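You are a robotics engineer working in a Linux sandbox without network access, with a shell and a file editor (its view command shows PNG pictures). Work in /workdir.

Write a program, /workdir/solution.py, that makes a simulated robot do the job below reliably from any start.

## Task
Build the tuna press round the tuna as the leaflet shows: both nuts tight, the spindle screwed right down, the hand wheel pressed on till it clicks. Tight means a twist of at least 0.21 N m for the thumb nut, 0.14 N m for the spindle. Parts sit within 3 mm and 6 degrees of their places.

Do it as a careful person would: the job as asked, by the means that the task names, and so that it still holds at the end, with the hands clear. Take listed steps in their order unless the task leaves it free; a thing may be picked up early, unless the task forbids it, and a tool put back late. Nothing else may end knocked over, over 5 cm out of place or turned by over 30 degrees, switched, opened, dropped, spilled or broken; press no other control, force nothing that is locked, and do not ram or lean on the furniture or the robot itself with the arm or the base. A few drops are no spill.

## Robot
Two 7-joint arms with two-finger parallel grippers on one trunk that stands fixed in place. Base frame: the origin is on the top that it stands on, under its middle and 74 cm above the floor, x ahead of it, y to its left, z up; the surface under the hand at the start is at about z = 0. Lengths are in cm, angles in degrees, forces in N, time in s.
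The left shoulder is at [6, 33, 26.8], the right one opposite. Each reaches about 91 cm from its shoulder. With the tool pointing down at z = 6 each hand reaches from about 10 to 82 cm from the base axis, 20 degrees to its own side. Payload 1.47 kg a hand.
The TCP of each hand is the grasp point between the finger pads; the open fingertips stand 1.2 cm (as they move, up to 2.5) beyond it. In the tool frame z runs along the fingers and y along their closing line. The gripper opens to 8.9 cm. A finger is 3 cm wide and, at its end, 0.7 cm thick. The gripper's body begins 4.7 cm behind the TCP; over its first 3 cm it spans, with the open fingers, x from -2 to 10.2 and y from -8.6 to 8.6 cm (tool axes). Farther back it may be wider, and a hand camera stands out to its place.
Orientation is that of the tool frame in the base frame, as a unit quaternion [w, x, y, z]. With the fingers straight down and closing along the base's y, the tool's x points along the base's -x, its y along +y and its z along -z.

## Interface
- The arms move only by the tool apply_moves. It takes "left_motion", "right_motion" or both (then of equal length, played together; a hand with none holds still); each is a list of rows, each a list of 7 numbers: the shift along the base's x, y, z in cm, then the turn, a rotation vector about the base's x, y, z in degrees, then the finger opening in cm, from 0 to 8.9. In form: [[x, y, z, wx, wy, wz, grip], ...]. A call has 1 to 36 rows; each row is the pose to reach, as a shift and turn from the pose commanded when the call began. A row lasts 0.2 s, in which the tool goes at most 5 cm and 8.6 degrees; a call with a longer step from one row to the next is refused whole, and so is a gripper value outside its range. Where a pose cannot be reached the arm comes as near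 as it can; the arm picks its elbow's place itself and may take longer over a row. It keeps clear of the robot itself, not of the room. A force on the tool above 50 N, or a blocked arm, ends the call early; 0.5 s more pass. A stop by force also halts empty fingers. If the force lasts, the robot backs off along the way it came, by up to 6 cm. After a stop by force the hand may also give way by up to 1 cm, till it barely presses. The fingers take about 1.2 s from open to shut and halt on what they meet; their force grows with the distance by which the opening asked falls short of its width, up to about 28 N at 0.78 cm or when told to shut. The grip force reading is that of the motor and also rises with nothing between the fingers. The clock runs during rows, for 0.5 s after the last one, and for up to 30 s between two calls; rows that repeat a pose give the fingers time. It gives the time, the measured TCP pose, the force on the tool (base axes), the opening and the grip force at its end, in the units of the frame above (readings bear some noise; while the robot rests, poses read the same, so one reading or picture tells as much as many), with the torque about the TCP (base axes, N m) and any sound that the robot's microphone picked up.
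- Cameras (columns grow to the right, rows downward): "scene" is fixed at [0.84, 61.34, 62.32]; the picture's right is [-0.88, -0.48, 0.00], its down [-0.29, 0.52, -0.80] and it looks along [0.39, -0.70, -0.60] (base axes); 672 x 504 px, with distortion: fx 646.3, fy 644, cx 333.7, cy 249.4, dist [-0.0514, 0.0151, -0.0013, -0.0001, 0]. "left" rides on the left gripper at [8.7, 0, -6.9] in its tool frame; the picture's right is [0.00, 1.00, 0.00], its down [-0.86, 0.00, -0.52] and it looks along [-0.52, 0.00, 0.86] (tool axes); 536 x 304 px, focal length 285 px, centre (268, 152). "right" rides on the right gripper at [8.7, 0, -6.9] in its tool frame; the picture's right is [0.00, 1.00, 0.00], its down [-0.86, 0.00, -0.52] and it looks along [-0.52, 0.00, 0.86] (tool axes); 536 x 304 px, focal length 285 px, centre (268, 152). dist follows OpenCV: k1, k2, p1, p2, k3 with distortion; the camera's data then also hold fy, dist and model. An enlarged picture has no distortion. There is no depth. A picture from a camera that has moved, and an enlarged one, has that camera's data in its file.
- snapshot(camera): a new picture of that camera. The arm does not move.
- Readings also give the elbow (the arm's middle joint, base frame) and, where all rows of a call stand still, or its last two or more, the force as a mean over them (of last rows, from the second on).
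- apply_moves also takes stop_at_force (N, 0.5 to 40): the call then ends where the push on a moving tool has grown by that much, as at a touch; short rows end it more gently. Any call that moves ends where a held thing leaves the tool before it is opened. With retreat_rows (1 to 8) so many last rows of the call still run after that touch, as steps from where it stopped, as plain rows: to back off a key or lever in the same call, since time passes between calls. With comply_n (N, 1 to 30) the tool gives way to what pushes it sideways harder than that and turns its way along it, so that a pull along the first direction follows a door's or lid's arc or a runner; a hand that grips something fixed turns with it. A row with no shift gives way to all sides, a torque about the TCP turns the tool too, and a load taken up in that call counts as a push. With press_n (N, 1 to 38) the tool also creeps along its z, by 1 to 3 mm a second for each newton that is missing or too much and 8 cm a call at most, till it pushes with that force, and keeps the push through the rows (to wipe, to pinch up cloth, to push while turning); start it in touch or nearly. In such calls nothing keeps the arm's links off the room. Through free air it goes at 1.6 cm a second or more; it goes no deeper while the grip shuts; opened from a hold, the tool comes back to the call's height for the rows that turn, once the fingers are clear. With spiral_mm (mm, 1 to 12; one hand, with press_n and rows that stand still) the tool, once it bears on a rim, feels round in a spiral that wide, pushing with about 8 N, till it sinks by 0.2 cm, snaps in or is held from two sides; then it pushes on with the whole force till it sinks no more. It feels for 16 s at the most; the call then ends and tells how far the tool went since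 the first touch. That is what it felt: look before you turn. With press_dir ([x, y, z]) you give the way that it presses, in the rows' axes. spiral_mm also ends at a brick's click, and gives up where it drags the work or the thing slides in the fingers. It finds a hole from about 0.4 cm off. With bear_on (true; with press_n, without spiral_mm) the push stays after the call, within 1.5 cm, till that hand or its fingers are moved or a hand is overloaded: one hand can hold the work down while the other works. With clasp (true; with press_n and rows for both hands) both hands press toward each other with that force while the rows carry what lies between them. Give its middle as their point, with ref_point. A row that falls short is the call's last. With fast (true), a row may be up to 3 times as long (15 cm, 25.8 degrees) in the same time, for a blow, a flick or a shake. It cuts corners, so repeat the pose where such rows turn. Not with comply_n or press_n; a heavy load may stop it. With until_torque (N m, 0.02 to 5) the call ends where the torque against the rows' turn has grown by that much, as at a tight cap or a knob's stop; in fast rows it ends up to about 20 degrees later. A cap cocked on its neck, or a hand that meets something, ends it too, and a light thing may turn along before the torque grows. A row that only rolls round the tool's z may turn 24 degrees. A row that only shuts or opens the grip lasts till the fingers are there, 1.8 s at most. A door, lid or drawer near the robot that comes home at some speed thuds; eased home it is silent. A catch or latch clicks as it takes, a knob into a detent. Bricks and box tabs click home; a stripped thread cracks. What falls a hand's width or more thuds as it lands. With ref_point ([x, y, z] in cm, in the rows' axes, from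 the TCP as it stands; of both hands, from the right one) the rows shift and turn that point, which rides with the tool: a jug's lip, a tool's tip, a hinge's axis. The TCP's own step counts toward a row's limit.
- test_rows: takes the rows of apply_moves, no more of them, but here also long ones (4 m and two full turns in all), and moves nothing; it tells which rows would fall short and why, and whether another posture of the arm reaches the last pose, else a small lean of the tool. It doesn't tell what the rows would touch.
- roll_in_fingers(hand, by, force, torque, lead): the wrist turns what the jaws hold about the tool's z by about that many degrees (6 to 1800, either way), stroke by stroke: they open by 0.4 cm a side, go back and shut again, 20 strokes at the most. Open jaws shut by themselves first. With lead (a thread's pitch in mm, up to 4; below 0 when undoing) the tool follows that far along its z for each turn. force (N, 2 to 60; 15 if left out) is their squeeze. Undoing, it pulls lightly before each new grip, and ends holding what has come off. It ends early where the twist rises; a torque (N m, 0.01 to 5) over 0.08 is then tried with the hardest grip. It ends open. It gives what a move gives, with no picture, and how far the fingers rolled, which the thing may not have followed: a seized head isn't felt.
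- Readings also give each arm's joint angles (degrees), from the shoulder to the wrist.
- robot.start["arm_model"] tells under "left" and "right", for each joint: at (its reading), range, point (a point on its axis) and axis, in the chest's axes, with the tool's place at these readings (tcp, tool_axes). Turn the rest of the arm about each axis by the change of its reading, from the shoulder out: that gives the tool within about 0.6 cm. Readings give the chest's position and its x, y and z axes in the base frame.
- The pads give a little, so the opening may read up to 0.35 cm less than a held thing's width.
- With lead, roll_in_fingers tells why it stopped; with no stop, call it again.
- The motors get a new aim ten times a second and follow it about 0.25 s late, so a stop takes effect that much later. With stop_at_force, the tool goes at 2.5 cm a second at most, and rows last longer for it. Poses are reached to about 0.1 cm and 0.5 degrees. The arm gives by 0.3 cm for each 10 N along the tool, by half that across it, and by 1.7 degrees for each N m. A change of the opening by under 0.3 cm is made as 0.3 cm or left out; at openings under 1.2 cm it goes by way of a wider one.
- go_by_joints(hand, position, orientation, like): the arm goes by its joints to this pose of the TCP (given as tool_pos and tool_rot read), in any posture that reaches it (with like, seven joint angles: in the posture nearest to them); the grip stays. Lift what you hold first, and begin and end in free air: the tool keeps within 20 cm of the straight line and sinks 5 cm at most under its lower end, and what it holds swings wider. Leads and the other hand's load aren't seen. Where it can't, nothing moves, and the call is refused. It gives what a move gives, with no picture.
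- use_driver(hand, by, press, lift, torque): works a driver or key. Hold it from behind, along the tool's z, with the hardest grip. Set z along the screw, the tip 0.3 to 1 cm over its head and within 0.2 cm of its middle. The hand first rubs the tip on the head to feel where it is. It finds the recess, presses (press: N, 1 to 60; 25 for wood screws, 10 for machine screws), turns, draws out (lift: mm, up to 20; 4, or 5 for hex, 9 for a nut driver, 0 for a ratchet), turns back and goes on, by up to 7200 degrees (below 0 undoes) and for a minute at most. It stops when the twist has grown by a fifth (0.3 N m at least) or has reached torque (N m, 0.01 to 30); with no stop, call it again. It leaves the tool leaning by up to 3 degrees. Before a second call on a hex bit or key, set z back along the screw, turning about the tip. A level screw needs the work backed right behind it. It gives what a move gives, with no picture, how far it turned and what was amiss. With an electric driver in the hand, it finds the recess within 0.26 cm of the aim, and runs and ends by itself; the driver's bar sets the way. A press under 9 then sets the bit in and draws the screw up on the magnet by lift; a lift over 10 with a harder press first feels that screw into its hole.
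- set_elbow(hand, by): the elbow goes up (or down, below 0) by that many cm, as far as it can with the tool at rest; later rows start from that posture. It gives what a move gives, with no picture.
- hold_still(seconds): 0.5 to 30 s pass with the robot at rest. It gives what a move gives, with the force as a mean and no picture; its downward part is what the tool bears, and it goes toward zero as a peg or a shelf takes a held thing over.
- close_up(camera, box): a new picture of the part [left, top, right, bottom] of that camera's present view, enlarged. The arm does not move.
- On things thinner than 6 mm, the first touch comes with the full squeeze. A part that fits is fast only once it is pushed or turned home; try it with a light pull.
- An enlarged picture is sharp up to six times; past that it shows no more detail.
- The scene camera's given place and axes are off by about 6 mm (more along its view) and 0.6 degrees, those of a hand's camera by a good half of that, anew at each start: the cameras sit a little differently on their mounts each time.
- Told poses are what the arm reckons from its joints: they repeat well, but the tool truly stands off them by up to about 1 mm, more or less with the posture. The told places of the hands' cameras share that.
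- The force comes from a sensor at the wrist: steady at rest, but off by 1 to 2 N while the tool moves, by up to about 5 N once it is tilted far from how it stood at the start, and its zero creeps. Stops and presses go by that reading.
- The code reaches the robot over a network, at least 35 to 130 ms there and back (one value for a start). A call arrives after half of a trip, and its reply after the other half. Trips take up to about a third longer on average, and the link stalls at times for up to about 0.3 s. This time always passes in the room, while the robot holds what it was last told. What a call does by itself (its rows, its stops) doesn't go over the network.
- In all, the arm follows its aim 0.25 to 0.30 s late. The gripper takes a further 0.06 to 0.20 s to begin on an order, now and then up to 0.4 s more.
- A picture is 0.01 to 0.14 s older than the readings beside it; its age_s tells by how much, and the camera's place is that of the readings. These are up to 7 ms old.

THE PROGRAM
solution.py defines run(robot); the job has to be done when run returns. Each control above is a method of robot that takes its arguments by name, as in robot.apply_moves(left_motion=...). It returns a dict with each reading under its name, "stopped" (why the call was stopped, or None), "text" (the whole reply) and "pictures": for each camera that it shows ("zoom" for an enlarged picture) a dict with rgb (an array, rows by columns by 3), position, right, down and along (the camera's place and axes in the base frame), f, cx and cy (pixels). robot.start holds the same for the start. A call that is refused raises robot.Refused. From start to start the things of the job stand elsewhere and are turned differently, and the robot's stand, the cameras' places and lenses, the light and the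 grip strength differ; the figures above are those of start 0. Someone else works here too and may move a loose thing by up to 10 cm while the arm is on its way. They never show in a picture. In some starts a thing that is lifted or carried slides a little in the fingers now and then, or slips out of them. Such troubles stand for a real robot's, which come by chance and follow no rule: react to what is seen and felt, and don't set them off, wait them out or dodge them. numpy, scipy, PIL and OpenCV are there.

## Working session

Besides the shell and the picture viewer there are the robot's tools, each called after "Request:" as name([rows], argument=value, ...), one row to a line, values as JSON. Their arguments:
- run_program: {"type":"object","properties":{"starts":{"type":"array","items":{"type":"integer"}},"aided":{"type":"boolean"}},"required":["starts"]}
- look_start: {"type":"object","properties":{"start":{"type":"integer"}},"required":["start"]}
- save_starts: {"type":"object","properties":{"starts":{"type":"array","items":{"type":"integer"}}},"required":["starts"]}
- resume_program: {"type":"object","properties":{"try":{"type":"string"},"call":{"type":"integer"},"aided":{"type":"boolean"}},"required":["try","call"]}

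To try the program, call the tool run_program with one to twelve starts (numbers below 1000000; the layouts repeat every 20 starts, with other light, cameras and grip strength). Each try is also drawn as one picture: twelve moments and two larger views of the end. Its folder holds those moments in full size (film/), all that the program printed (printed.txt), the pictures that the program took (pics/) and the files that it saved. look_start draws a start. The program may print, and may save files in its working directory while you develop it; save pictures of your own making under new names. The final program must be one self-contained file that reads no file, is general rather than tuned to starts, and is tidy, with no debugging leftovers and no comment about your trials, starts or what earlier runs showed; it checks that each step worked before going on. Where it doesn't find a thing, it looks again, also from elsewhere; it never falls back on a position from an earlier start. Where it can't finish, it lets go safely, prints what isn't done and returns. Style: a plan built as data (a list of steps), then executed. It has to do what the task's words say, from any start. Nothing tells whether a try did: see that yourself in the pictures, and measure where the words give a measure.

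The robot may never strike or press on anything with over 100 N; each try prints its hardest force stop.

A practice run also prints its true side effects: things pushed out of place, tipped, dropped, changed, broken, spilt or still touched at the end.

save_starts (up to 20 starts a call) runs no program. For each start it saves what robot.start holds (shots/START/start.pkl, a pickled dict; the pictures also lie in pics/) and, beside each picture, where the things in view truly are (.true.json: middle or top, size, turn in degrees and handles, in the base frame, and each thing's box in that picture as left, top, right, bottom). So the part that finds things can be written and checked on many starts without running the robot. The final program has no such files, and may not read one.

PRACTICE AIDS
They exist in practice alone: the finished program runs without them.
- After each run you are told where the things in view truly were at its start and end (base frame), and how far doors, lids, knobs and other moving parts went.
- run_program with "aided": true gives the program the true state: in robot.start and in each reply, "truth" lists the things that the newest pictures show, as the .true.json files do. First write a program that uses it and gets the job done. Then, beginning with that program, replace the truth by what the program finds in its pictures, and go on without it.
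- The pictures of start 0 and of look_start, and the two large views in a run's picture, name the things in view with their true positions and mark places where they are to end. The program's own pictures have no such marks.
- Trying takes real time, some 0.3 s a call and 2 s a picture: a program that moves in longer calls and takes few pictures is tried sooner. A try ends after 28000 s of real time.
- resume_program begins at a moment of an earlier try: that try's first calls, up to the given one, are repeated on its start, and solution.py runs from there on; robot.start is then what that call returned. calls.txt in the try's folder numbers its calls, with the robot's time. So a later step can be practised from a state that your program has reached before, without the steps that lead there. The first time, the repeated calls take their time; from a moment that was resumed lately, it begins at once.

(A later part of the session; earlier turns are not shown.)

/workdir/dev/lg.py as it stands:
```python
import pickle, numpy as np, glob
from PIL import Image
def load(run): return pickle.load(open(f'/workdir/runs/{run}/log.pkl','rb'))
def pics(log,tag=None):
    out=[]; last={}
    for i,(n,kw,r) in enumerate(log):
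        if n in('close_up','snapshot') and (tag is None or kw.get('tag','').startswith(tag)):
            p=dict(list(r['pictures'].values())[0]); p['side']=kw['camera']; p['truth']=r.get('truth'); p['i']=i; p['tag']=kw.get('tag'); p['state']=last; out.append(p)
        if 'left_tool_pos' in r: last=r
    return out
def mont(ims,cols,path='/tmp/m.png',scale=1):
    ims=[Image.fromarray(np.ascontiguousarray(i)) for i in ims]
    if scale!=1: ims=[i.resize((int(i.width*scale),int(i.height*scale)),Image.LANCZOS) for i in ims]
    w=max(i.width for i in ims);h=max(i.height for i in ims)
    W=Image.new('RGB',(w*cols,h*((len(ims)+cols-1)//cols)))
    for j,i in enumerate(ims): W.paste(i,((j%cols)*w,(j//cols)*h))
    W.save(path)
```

Request:
run_program(starts=[1,5,8,0], aided=true)

```text
start 1: the program ran to its end; ended at 278 s after 197 calls; force stops 0; side effects: none; picture: runs/015_start1/film.png
truly, at the start (base frame, cm): drip dish middle [35.0, 12.0, 2.2], turned -90.0 degrees; drain block middle [35.7, 22.2, 2.3], turned 6.0 degrees; cake of tuna middle [47.3, 9.1, 2.7], turned -54.0 degrees; perforated sleeve middle [52.3, 21.0, 4.1], turned -81.0 degrees; plunger middle [27.5, -26.9, 2.9], turned -18.0 degrees; bridge bar middle [47.5, -33.5, 3.3], turned -90.0 degrees; spacer tube middle [40.0, -33.0, 5.9], turned -90.0 degrees; spacer tube middle [40.0, -39.0, 5.9], turned -90.0 degrees; thumb nut middle [26.3, -34.9, 2.0], turned 137.0 degrees; thumb nut middle [25.9, -41.0, 2.0], turned -52.0 degrees; spindle middle [40.0, -25.0, 3.6], turned -90.0 degrees; hand wheel middle [45.3, -16.9, 2.1], turned -58.0 degrees; press plinth middle [31.0, -8.0, 8.5], turned -90.0 degrees; press parts board middle [36.0, -8.0, 1.4], turned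 -90.0 degrees; tuna press leaflet middle [62.4, -11.1, 13.3], turned -90.0 degrees
truly, at the end (base frame, cm): drip dish middle [31.0, -8.1, 5.2], turned 113.0 degrees; drain block middle [31.0, -8.2, 5.7], turned -17.0 degrees; cake of tuna middle [47.4, 9.1, 2.7], turned -55.0 degrees; perforated sleeve middle [52.3, 21.0, 4.1], turned -81.0 degrees; plunger middle [27.5, -26.9, 2.9], turned -18.0 degrees; bridge bar middle [47.5, -33.5, 3.3], turned -90.0 degrees; spacer tube middle [40.0, -33.0, 5.9], turned -90.0 degrees; spacer tube middle [40.0, -39.0, 5.9], turned -90.0 degrees; thumb nut middle [26.3, -34.9, 2.0], turned 137.0 degrees; thumb nut middle [25.9, -41.0, 2.0], turned -52.0 degrees; spindle middle [40.0, -25.0, 3.6], turned -90.0 degrees; hand wheel middle [45.3, -16.9, 2.1], turned -58.0 degrees; press parts board middle [36.0, -8.0, 1.4], turned -90.0 degrees; press plinth middle [31.0, -8.0, 8.5], turned -90.0 degrees; tuna press leaflet middle [62.4, -11.1, 13.3], turned -90.0 degrees
press 0.399015873670578 0.6583153009414673 [31.25 -7.75  0.  ] 0.0
calib left [-0.26295011 -0.16647351 -0.05610016  0.04527977 -0.17714065  0.19892548
 -0.00889049  0.17095404  0.0772678 ] [30.98704989 -7.91647351  0.        ] -0.05610015804468703 0.6982462204569462
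calib right [ 0.07159063 -0.07461622  0.19932486  0.10138037 -0.00122909 -0.02215193
 -0.35160409 -0.02901559 -0.00255715] [31.05856743 -7.99115979  0.        ] 0.1432247008808041 0.6796280640372871
spot bridge 0.69 [ 47.5 -33.4   3.3] 0
spot drip dish 0.73 [35.  12.1  2.2] 0
spot drain block 0.52 [35.5 22.3  2.2] 0
spot tuna 0.66 [47.2  9.3  2.7] 0
spot sleeve 0.64 [52.2 21.1  4.1] 22
spot plunger 0.75 [ 27.5 -26.9   2.9] 0
spot hand wheel 0.7 [ 45.5 -16.9   2. ] 0
spot thumb nut 0.6 [ 26.2 -34.9   2. ] 0
spot thumb nut 0.58 [ 26.  -41.2   2. ] 0
spot spacer 0.56 [ 40.  -33.2   5.9] 0
spot spacer 0.55 [ 40.  -38.9   5.9] 0
spot spindle 0.67 [ 40.  -24.9   3.6] 0
look drip dish 0.66 [35.   12.08  2.2 ] 0.0 89.9
gripped drip dish right 0 1.58 [ 0.3 -0.1  0.3]
in hand drip dish 0.57 0.58 [-0.08 -0.    0.01] [ 0.  -0.2 -0. ] [-0.05]
in hand drip dish 0.64 0.63 [ 0.06  0.   -0.01] [ 0.   0.1 -0. ] [0.04]
  lower -0.02 [-0.2  0.1  1.2] [ 0.   -0.02 -0.02] True
look drip dish 0.67 [31.09 -8.06  5.2 ] 0.0 -67.0
SEAT drip dish [ 0.03 -0.07  4.2 ]
look drain block 0.64 [35.64 22.26  2.25] 0.0 89.9
gripped drain block left 0 5.28 [ 0.1 -0.6 -0.4]
in hand drain block 0.64 0.61 [ 0.09  0.   -0.09] [ 0.  -0.1 -0. ] [0.02]
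in hand drain block 0.54 0.54 [ 0.06  0.   -0.05] [-0.  -0.6  0. ] [-0.01]
  lower 1.24 [-0.3  0.1 -0.2] [-0.02 -0.09  1.24] True
  push 1.14 [-0.2  0.1 -0.1]
  lower 0.01 [-0.1  0.1  0.3] [-0.02 -0.12  0.01] True
look drain block 0.69 [31.02 -8.12  5.65] 0.0 67.3
SEAT drain block [ 0.03 -0.21  4.6 ]
look tuna 0.34 [47.19  9.31  2.7 ] 0.0 89.9
gripped tuna left 0 4.39 [-0.2 -0.6  0.1]
in hand tuna 0.04 0.0 [-0.12  0.    1.47] [ -0.  -10.3  -0. ] [-0.12]
TROUBLE the tuna is not in the fingers
spot tuna 0.66 [47.2  9.3  2.7] 0
look tuna 0.41 [47.22  9.31  2.7 ] 0.0 89.9
gripped tuna left 0 4.46 [ 0.4 -0.8  0.6]
in hand tuna 0.05 0.01 [ 0.4 -0.   1.6] [-0.  -3.9  0. ] [-0.16]
TROUBLE the tuna is not in the fingers
spot tuna 0.65 [47.2  9.4  2.7] 0
look tuna 0.42 [47.25  9.3   2.7 ] 0.0 89.9
gripped tuna left 0 4.39 [ 0.  -0.7  1.1]
in hand tuna 0.05 0.01 [0.02 0.   1.47] [-0.  -8.7  0. ] [-0.14]
TROUBLE the tuna is not in the fingers
FAILED gave up
real s 373 calls 198

start 5: the program ran to its end; ended at 51 s after 41 calls; force stops 0; side effects: none; picture: runs/015_start5/film.png
truly, at the start (base frame, cm): drip dish middle [30.0, 22.0, 2.2], turned -90.0 degrees; drain block middle [29.3, 31.2, 2.3], turned 88.0 degrees; cake of tuna middle [40.8, 17.7, 2.7], turned -170.0 degrees; perforated sleeve middle [41.3, 26.1, 4.4], turned 9.0 degrees; plunger middle [20.4, -27.6, 2.9], turned -170.0 degrees; bridge bar middle [42.5, -23.5, 3.3], turned -90.0 degrees; spacer tube middle [35.0, -23.0, 5.9], turned -90.0 degrees; spacer tube middle [35.0, -29.0, 5.9], turned -90.0 degrees; thumb nut middle [19.3, -20.8, 2.0], turned 70.0 degrees; thumb nut middle [30.5, -30.7, 2.0], turned 70.0 degrees; spindle middle [35.0, -15.0, 3.6], turned -90.0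 degrees; hand wheel middle [40.6, 4.1, 2.1], turned 135.0 degrees; press plinth middle [26.0, 2.0, 8.5], turned -90.0 degrees; press parts board middle [31.0, 2.0, 1.4], turned -90.0 degrees; tuna press leaflet middle [57.9, 1.3, 13.3], turned -91.0 degrees
truly, at the end (base frame, cm): drip dish middle [30.0, 22.0, 2.2], turned -90.0 degrees; drain block middle [29.3, 31.2, 2.3], turned 88.0 degrees; cake of tuna middle [40.8, 17.7, 2.7], turned -170.0 degrees; perforated sleeve middle [41.3, 26.1, 4.4], turned 9.0 degrees; plunger middle [20.4, -27.6, 2.9], turned -170.0 degrees; bridge bar middle [42.5, -23.5, 3.3], turned -90.0 degrees; spacer tube middle [35.0, -23.0, 5.9], turned -90.0 degrees; spacer tube middle [35.0, -29.0, 5.9], turned -90.0 degrees; thumb nut middle [19.3, -20.8, 2.0], turned 70.0 degrees; thumb nut middle [30.5, -30.7, 2.0], turned 70.0 degrees; spindle middle [35.0, -15.0, 3.6], turned -90.0 degrees; hand wheel middle [40.6, 4.1, 2.1], turned 135.0 degrees
press 0.17692503333091736 0.6117963790893555 [26.   1.5  0. ] 0.0
calib left [ 0.02816626  0.56829751 -0.03694888 -0.14278664  0.35049307 -0.65718073
 -0.03652264 -0.22583628  0.32062222] [26.02816626  2.06829751  0.        ] -0.03694888494498519 0.6841069569179244
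FAILED the right hand finds no free way
real s 53 calls 42

start 8: the program ran to its end; ended at 199 s after 142 calls; force stops 0; side effects: press dish is still touched; picture: runs/015_start8/film.png
truly, at the start (base frame, cm): drip dish middle [33.2, 10.9, 2.2], turned -88.0 degrees; drain block middle [54.1, 25.2, 1.1], turned -28.0 degrees; cake of tuna middle [48.5, 13.0, 2.7], turned 90.0 degrees; perforated sleeve middle [45.0, 22.0, 4.4], turned -90.0 degrees; bridge bar middle [47.5, -33.5, 3.3], turned -90.0 degrees; spacer tube middle [40.0, -33.0, 5.9], turned -90.0 degrees; spacer tube middle [40.0, -39.0, 5.9], turned -90.0 degrees; thumb nut middle [35.3, -38.0, 2.0], turned -118.0 degrees; thumb nut middle [36.6, -43.8, 2.0], turned -73.0 degrees; spindle middle [40.0, -25.0, 3.6], turned -90.0 degrees; hand wheel middle [44.6, -5.4, 2.1], turned -25.0 degrees; press plinth middle [31.0, -8.0, 8.5], turned -90.0 degrees; press parts board middle [36.0, -8.0, 1.4], turned -90.0 degrees; tuna press leaflet middle [63.0, -8.0, 13.3], turned -90.0 degrees
truly, at the end (base frame, cm): drip dish middle [33.2, 10.8, 13.5], turned -83.0 degrees; drain block middle [54.1, 25.2, 1.1], turned -28.0 degrees; cake of tuna middle [48.5, 13.0, 2.7], turned 90.0 degrees; perforated sleeve middle [45.0, 22.0, 4.4], turned -90.0 degrees; bridge bar middle [47.5, -33.5, 3.3], turned -90.0 degrees; spacer tube middle [40.0, -33.0, 5.9], turned -90.0 degrees; spindle middle [40.0, -25.0, 3.6], turned -90.0 degrees; hand wheel middle [44.6, -5.4, 2.1], turned -25.0 degrees; press plinth middle [31.0, -8.0, 8.5], turned -90.0 degrees; press parts board middle [36.0, -8.0, 1.4], turned -90.0 degrees; tuna press leaflet middle [63.0, -8.0, 13.3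], turned -90.0 degrees
press 0.2666788101196289 0.6553241610527039 [31.5  -7.75  0.  ] 0.0
calib left [-4.68361345e-01 -2.41299247e-01 -2.95650452e-04  5.29271440e-01
 -7.25514599e-02 -1.23929940e-01  1.98813075e-01  8.66375362e-03
 -5.48380303e-02] [31.03163866 -7.99129925  0.        ] -0.00029565045240350024 0.6944182578653629
calib right [ 3.30156742e-02 -3.43422099e-02  8.34942762e-02 -9.33790152e-02
 -1.90154205e-04 -1.66280354e-01 -2.80923677e-01  1.92004381e-01
  3.98214038e-01] [31.06465415 -8.02564163  0.        ] 0.08319862571255374 0.6960794002211271
spot bridge 0.7 [ 47.5 -33.5   3.3] 0
spot drip dish 0.71 [33.3 10.8  2.2] 0
spot drain block 0.69 [54.  25.3  1. ] 0
spot tuna 0.59 [48.5 13.   2.7] 0
spot sleeve 0.83 [45.  22.   4.4] 0
spot plunger 0.68 [ 22.3 -34.2   2.9] 0
spot hand wheel 0.73 [44.8 -5.5  2. ] 0
spot thumb nut 0.71 [ 35.3 -38.    2. ] 0
spot thumb nut 0.66 [ 36.8 -44.    2. ] 0
spot spacer 0.63 [ 40.  -33.    5.9] 0
spot spacer 0.61 [ 40.  -39.    5.9] 0
spot spindle 0.68 [ 40.  -25.    3.6] 0
look drip dish 0.65 [33.22 10.89  2.2 ] 0.0 90.0
gripped drip dish right 0 1.55 [-0.4 -0.8  0.7]
in hand drip dish 0.61 0.61 [-0.02  0.    0.01] [ 0.  -0.7 -0. ] [-0.02]
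  !! 87 apply_moves ['stopped in row 4 (right hand): the held thing left the tool; the commanded pose is now the measured one']
TROUBLE the drip dish slipped out
spot drip dish 0.77 [33.4 10.8  2.2] 180
look drip dish 0.78 [33.24 10.79  2.2 ] 180.0 0.0
gripped drip dish right 50 1.6 [0.  0.1 0.1]
in hand drip dish 0.87 0.83 [ 0.22 -0.    0.03] [ 0.  -2.2 -0. ] [0.13]
  !! 113 apply_moves ['stopped in row 3 (right hand): the held thing left the tool; the commanded pose is now the measured one']
TROUBLE the drip dish slipped out
spot drip dish 0.75 [33.5 10.7  2.2] 180
look drip dish 0.79 [33.35 10.83  2.2 ] 180.0 0.0
gripped drip dish right 50 1.55 [0.3 0.  0.3]
in hand drip dish 0.89 0.85 [ 0.15  0.   -0.08] [-0.  -1.8  0. ] [0.04]
TROUBLE the right arm cannot go there: it found no way there; nothing moved
FAILED the right arm cannot go there: it found no way there; nothing moved
real s 250 calls 142

start 0: the program ran to its end; ended at 280 s after 201 calls; force stops 0; side effects: none; picture: runs/015_start0/film.png
truly, at the start (base frame, cm): drip dish middle [35.0, 12.0, 2.2], turned -90.0 degrees; drain block middle [34.0, 24.0, 2.3], turned -90.0 degrees; cake of tuna middle [44.6, 15.1, 2.7], turned -93.0 degrees; perforated sleeve middle [45.7, 7.0, 4.4], turned 149.0 degrees; plunger middle [26.8, -23.9, 2.9], turned 10.0 degrees; bridge bar middle [47.5, -33.5, 3.3], turned -90.0 degrees; spacer tube middle [40.0, -33.0, 5.9], turned -90.0 degrees; spacer tube middle [40.0, -39.0, 5.9], turned -90.0 degrees; thumb nut middle [29.4, -32.8, 2.0], turned 16.0 degrees; thumb nut middle [35.4, -43.1, 2.0], turned 175.0 degrees; spindle middle [41.7, -19.7, 2.7], turned 133.0 degrees; hand wheel middle [43.7, -6.9, 2.1], turned 89.0 degrees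; press plinth middle [31.0, -8.0, 8.5], turned -90.0 degrees; press parts board middle [36.0, -8.0, 1.4], turned -90.0 degrees; tuna press leaflet middle [62.3, -11.3, 13.3], turned -90.0 degrees
truly, at the end (base frame, cm): drip dish middle [31.0, -8.1, 5.2], turned -67.0 degrees; drain block middle [31.0, -8.1, 5.7], turned -172.0 degrees; cake of tuna middle [44.5, 15.1, 2.7], turned -93.0 degrees; perforated sleeve middle [45.7, 7.0, 4.4], turned 149.0 degrees; plunger middle [26.8, -23.9, 2.9], turned 10.0 degrees; bridge bar middle [47.5, -33.5, 3.3], turned -90.0 degrees; spacer tube middle [40.0, -33.0, 5.9], turned -90.0 degrees; spacer tube middle [40.0, -39.0, 5.9], turned -90.0 degrees; thumb nut middle [29.4, -32.8, 2.0], turned 16.0 degrees; thumb nut middle [35.4, -43.1, 2.0], turned 175.0 degrees; spindle middle [41.6, -19.9, 2.7], turned -138.0 degrees; hand wheel middle [43.7, -6.9, 2.1], turned 89.0 degrees; press parts board middle [36.0, -8.0, 1.4], turned -90.0 degrees; press plinth middle [31.0, -8.0, 8.5], turned -90.0 degrees; tuna press leaflet middle [62.3, -11.3, 13.3], turned -90.0 degrees
   -7.75  0.  ] 0.0
press 0.007385426621868754 0.13249377483563474 [26.75 -2.    0.  ] 29.999999999999996
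press 0.299734503030777 0.6826850175857544 [31.  -7.5  0. ] 0.0
calib left [ 0.06941622 -0.44253011  0.1173267  -0.22101883 -0.16547062 -0.71105798
 -0.01066939  0.13926498 -0.13348227] [31.06941622 -7.94253011  0.        ] 0.11732670273138464 0.6848074490936573
calib right [-0.16414607 -0.03895089  0.03067066 -0.30174506 -0.06150414 -0.07177559
  0.17502735  0.14696273 -0.06786842] [30.90535026 -7.98181705  0.        ] 0.14799735942264675 0.6914940066796997
spot bridge 0.72 [ 47.3 -33.4   3.3] 0
spot drip dish 0.72 [35.1 12.1  2.2] 0
spot drain block 0.6 [33.8 24.1  2.2] 0
spot tuna 0.53 [44.6 15.3  2.7] 0
spot sleeve 0.76 [45.8  7.1  4.4] 0
spot plunger 0.69 [ 26.6 -23.9   2.9] 0
spot hand wheel 0.68 [43.6 -6.7  2. ] 0
spot thumb nut 0.7 [ 35.3 -43.2   2. ] 0
spot thumb nut 0.66 [ 29.3 -32.7   2. ] 0
spot spacer 0.56 [ 39.8 -38.9   5.9] 0
spot spacer 0.48 [ 39.8 -32.9   5.9] 0
spot spindle 0.48 [ 41.8 -19.7   2.7] 90
look drip dish 0.67 [34.85 12.1   2.2 ] 0.0 90.1
gripped drip dish right 0 1.59 [-0.5 -0.9  1.2]
in hand drip dish 0.56 0.58 [-0.05  0.   -0.  ] [-0.  -0.1  0. ] [-0.04]
in hand drip dish 0.58 0.57 [-0.06  0.    0.01] [ 0.  -0.1  0. ] [-0.06]
  lower -0.01 [-0.1  0.1  1.7] [-0.03  0.   -0.01] True
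look drip dish 0.69 [30.88 -8.06  5.2 ] 0.0 112.7
SEAT drip dish [-0.03 -0.08  4.2 ]
look drain block 0.65 [34.03 24.05  2.25] 0.0 90.1
gripped drain block left 0 5.28 [-0.6  0.1  0.3]
in hand drain block 0.69 0.66 [ 0.05  0.   -0.09] [ 0.  -0.5  0. ] [0.01]
in hand drain block 0.55 0.54 [ 0.01  0.   -0.04] [-0.  -0.8 -0. ] [-0.04]
  lower 0.02 [0.3 0.2 0.6] [-0.01 -0.03  0.02] True
look drain block 0.69 [31.07 -8.06  5.65] 0.0 7.6
SEAT drain block [-0.   -0.12  4.6 ]
look tuna 0.35 [44.53 15.32  2.7 ] 0.0 90.1
gripped tuna left 0 4.44 [ 0.  -0.6  1.8]
in hand tuna 0.13 0.07 [-1.03  0.    0.71] [ -0.  -11.6   0. ] [0.06]
TROUBLE the tuna is not in the fingers
spot tuna 0.52 [44.5 15.3  2.7] 0
look tuna 0.37 [44.47 15.29  2.7 ] 0.0 90.1
gripped tuna left 0 4.47 [-0.9  0.4  2.8]
in hand tuna 0.09 0.05 [-0.72  0.    1.95] [ -0.  -13.9   0. ] [0.05]
TROUBLE the tuna is not in the fingers
spot tuna 0.54 [44.5 15.2  2.7] 0
look tuna 0.36 [44.44 15.25  2.7 ] 0.0 90.1
gripped tuna left 0 4.44 [-0.4  0.1  2.5]
in hand tuna 0.09 0.05 [-1.08  0.    0.7 ] [ -0.  -13.9   0. ] [0.04]
TROUBLE the tuna is not in the fingers
FAILED gave up
real s 376 calls 202
```

```bash
cd /workdir
cd dev && cat > t18.py <<'EOF'
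from lib import *
ims=[]
for run in ('015_start1','015_start0'):
    l=load(run); ps=pics(l)
    print([(p['i'],p['side'][0]) for p in ps])
    k=[j for j,p in enumerate(ps) if p['side']=='left' and p['state']['left_opening']<4.6 and p['state']['left_opening']>4.2][0]
    ims+=[ps[k-1]['rgb'],ps[k]['rgb']]; print(ps[k]['state']['left_tool_pos'],ps[k]['state']['left_finger_force'],[t for t in ps[k]['truth'] if 'cake' in t['name']])
    a=np.asarray(ps[k]['rgb']); print(a[150,268],a[200,268],a[240,268],a[100,268])
mont(ims,2)
l=load('015_start8')
for i in list(range(84,90))+list(range(110,115))+list(range(134,142)):
    n,kw,r=l[i]; print(i,n,r.get('time_s'),r.get('right_tool_pos'),r.get('right_opening'),r.get('stopped'),r.get('heard'))
EOF
OMP_NUM_THREADS=1 python3 t18.py; tail -3 ../runs/015_start8/calls.txt | cut -c1-400
```

```text
[(4, 'l'), (7, 'l'), (10, 'l'), (14, 'l'), (20, 'l'), (24, 'l'), (27, 'l'), (30, 'l'), (33, 'l'), (36, 'l'), (39, 'l'), (43, 'r'), (46, 'r'), (50, 'r'), (56, 'r'), (60, 'r'), (63, 'r'), (66, 'r'), (69, 'r'), (72, 'r'), (77, 'r'), (85, 'r'), (93, 'r'), (101, 'r'), (108, 'l'), (116, 'l'), (124, 'l'), (134, 'l'), (140, 'l'), (148, 'l'), (153, 'l'), (156, 'l'), (159, 'l'), (164, 'l'), (172, 'l'), (177, 'l'), (180, 'l'), (183, 'l'), (188, 'l'), (196, 'l')]
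[47.22, 9.3, 4.03] 3.0 [{'name': 'cake of tuna', 'centre': [47.3, 9.1, 2.7], 'size': [5.0, 5.0, 3.0], 'yaw': -54.0, 'tilt': 0, 'foot_top_z': [1.2, 4.2]}]
[87 62 49] [61 50 44] [40 30 25] [83 60 47]
[(4, 'l'), (7, 'l'), (10, 'l'), (13, 'l'), (16, 'l'), (20, 'l'), (26, 'l'), (30, 'l'), (33, 'l'), (36, 'l'), (39, 'l'), (42, 'l'), (45, 'l'), (49, 'r'), (52, 'r'), (56, 'r'), (62, 'r'), (66, 'r'), (69, 'r'), (72, 'r'), (75, 'r'), (78, 'r'), (83, 'r'), (91, 'r'), (99, 'r'), (107, 'r'), (114, 'l'), (122, 'l'), (130, 'l'), (138, 'l'), (144, 'l'), (152, 'l'), (157, 'l'), (160, 'l'), (163, 'l'), (168, 'l'), (176, 'l'), (181, 'l'), (184, 'l'), (187, 'l'), (192, 'l'), (200, 'l')]
[44.49, 15.26, 4.12] 3.9 [{'name': 'cake of tuna', 'centre': [44.5, 15.1, 2.7], 'size': [5.0, 5.0, 3.0], 'yaw': -93.0, 'tilt': 0, 'foot_top_z': [1.2, 4.2]}]
[126  99  85] [100  83  73] [75 61 49] [92 62 47]
84 hold_still 124.4 [33.16, 10.84, 4.41] 1.55 None None
85 close_up None None None None None
86 apply_moves 125.9 [33.2, 10.84, 6.41] 1.55 None None
87 apply_moves 127.3 [33.19, 10.77, 15.57] 0.4 stopped in row 4 (right hand): the held thing left the tool; the commanded pose is now the measured one None
88 apply_moves 129.2 [33.19, 10.8, 15.61] 8.84 None None
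89 go_by_joints 131.6 [45.99, -46.07, 36.09] 8.84 None None
110 hold_still 158.8 [32.26, 10.82, 4.65] 1.6 None None
111 hold_still 159.9 [32.26, 10.82, 4.65] 1.6 None None
112 close_up None None None None None
113 apply_moves 161.3 [32.26, 10.74, 6.63] 0.32 stopped in row 3 (right hand): the held thing left the tool; the commanded pose is now the measured one None
114 apply_moves 163.3 [32.27, 10.76, 6.64] 8.88 None None
134 apply_moves 191.6 [32.36, 10.82, 4.66] 3.19 None None
135 apply_moves 192.6 [32.36, 10.82, 4.65] 3.19 None None
136 apply_moves 194.1 [32.51, 10.8, 4.64] 1.55 None None
137 hold_still 195.2 [32.51, 10.8, 4.64] 1.55 None None
138 hold_still 196.3 [32.51, 10.8, 4.64] 1.55 None None
139 close_up None None None None None
140 apply_moves 197.7 [32.4, 10.78, 6.66] 1.55 None None
141 apply_moves 199.2 [32.45, 10.79, 15.92] 1.55 None None
139 196.3 s close_up
140 197.7 s apply_moves
141 199.2 s apply_moves
```

View /tmp/m.png

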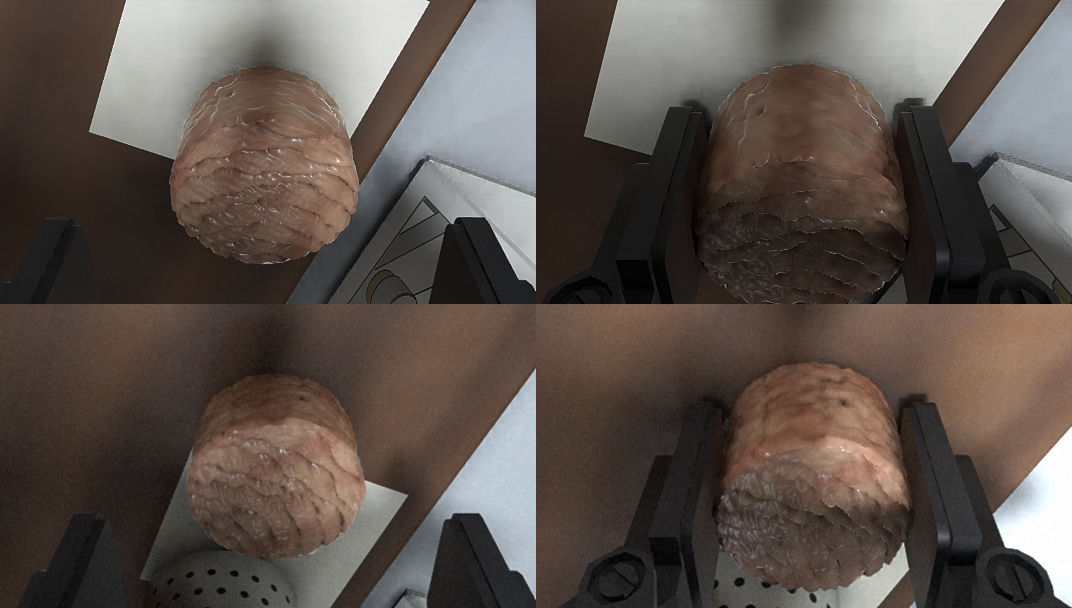

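```bash
cd /workdir/dev && cat > t19.py <<'EOF'
from lib import *
import sys
l=load(sys.argv[1]); sd=sys.argv[2]; prev=None
for i in range(int(sys.argv[3]),int(sys.argv[4])):
    n,kw,r=l[i]
    if f'{sd}_tool_pos' not in r: continue
    p=np.array(r[f'{sd}_tool_pos']); m=kw.get(f'{sd}_motion')
    print(i,n[:6],r['time_s'],p,'cmd',np.round(m[-1][:3],2) if m else kw.get('position') and np.round(kw['position'],2),len(m) if m else '','got',None if prev is None else (p-prev).round(2),'F',r[f'{sd}_ft_force'],r[f'{sd}_opening'],(r['stopped'] or '')[:110]); prev=p
EOF
python3 t19.py 015_start1 left 108 133
```

```text
109 apply_ 159.3 [35.64 22.32  5.55] cmd [ 0.15 -0.07 -2.  ] 1 got None F [0.0, -0.5, -0.7] 7.69 
110 apply_ 160.7 [35.64 22.3   4.11] cmd [ 0.    0.   -1.39] 4 got [ 0.   -0.02 -1.44] F [-0.2, -0.6, -0.5] 7.69 
111 apply_ 161.9 [35.64 22.3   4.12] cmd [0. 0. 0.] 3 got [0.   0.   0.01] F [-0.3, -0.5, -0.5] 7.69 
112 apply_ 162.9 [35.64 22.3   4.12] cmd [-0.   -0.04 -0.01] 2 got [0. 0. 0.] F [-0.2, -0.6, -0.7] 7.69 
113 apply_ 164.5 [35.68 22.21  4.11] cmd [0. 0. 0.] 1 got [ 0.04 -0.09 -0.01] F [-0.1, -0.4, -0.4] 5.28 
114 hold_s 165.6 [35.68 22.21  4.11] cmd None  got [0. 0. 0.] F [0.1, -0.6, -0.4] 5.28 
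115 hold_s 166.6 [35.68 22.21  4.11] cmd None  got [0. 0. 0.] F [-0.2, -0.7, -0.2] 5.28 
117 apply_ 168.0 [35.62 22.22  6.18] cmd [0. 0. 2.] 3 got [-0.06  0.01  2.07] F [0.1, -0.9, -1.1] 5.28 
118 apply_ 170.2 [35.68 22.16 15.34] cmd [0.   0.   9.31] 4 got [ 0.06 -0.06  9.16] F [-0.1, -0.5, -1.2] 5.28 
119 apply_ 171.0 [35.6  22.25 17.81] cmd [0.  0.  2.5] 1 got [-0.08  0.09  2.47] F [-0.1, -0.5, -1.2] 5.28 
120 apply_ 171.8 [35.64 22.18 20.36] cmd [0.  0.  2.5] 1 got [ 0.04 -0.07  2.55] F [-0.1, -0.6, -1.2] 5.28 
121 go_by_ 174.1 [31.01 -8.02 20.41] cmd [31.   -8.02 20.41]  got [ -4.63 -30.2    0.05] F [-0.2, -0.4, -1.1] 5.28 
122 apply_ 175.5 [31.03 -8.   11.14] cmd [ 0.   0.  -9.3] 4 got [ 0.02  0.02 -9.27] F [0.1, -0.7, -1.1] 5.28 
123 hold_s 176.5 [31.02 -7.99 11.19] cmd None  got [-0.01  0.01  0.05] F [-0.1, -0.6, -1.1] 5.28 
125 apply_ 179.1 [31.02 -7.95  9.58] cmd [ 0.   0.  -1.6] 5 got [ 0.    0.04 -1.61] F [-0.2, -0.7, -1.2] 5.28 
126 apply_ 180.2 [30.94 -8.09  9.44] cmd [-0.02 -0.07 -0.07] 2 got [-0.08 -0.14 -0.14] F [0.0, -0.8, -1.1] 5.28 
127 hold_s 181.3 [30.93 -8.1   9.45] cmd None  got [-0.01 -0.01  0.01] F [0.0, -0.8, -0.9] 5.28 
128 apply_ 183.2 [30.98 -8.11  8.75] cmd [ 0.    0.   -2.24] 15 got [ 0.05 -0.01 -0.7 ] F [-0.3, -0.7, -1.1] 5.28 stopped in row 7 (left hand): the force on the tool changed by as much as was asked; the commanded pose now li
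129 apply_ 184.6 [30.98 -8.1   8.65] cmd [ 0.    0.   -0.15] 4 got [ 0.    0.01 -0.1 ] F [-0.2, -0.7, -1.0] 5.28 
130 apply_ 187.3 [30.98 -8.14  7.52] cmd [ 0.    0.   -1.44] 10 got [ 0.   -0.04 -1.13] F [-0.1, -0.7, -0.6] 5.28 stopped in row 10 (left hand): the force on the tool changed by as much as was asked; the commanded pose now l
131 apply_ 188.6 [30.98 -8.14  7.52] cmd [0. 0. 0.] 1 got [0. 0. 0.] F [0.0, -0.7, -0.7] 6.27 
132 apply_ 190.2 [30.96 -8.07 14.04] cmd [0.  0.  6.5] 5 got [-0.02  0.07  6.52] F [0.1, -0.9, -1.0] 6.27 
```

```bash
cd /workdir/dev && python3 - <<'EOF'
from lg import *
l=load('015_start1'); print(l[128][2]['stopped']); print([x for x in l[128][2]['text'].split('\n') if not x.startswith(('left_','right_','chest'))]); print(l[130][2]['stopped'])
l=load('015_start8'); print([x for x in l[87][2]['text'].split('\n') if not x.startswith(('left_','right_','chest'))]); print(l[141][2]['right_joint angles'], l[141][2]['left_tool_pos'])
EOF
```

```text
stopped in row 7 (left hand): the force on the tool changed by as much as was asked; the commanded pose now lies on the row's line, as far along as the tool got
['time_s: 183.2', "left joints allow a turn about the tool's z of: [100.0, -260.0]", "stopped in row 7 (left hand): the force on the tool changed by as much as was asked; the commanded pose now lies on the row's line, as far along as the tool got"]
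stopped in row 10 (left hand): the force on the tool changed by as much as was asked; the commanded pose now lies on the row's line, as far along as the tool got
['time_s: 127.3', "right joints allow a turn about the tool's z of: [230.0, -120.0]", 'stopped in row 4 (right hand): the held thing left the tool; the commanded pose is now the measured one']
[74.3, 9.3, 0.4, 127.8, -68.6, 52.7, 124.1] [35.99, 39.97, 32.01]
```

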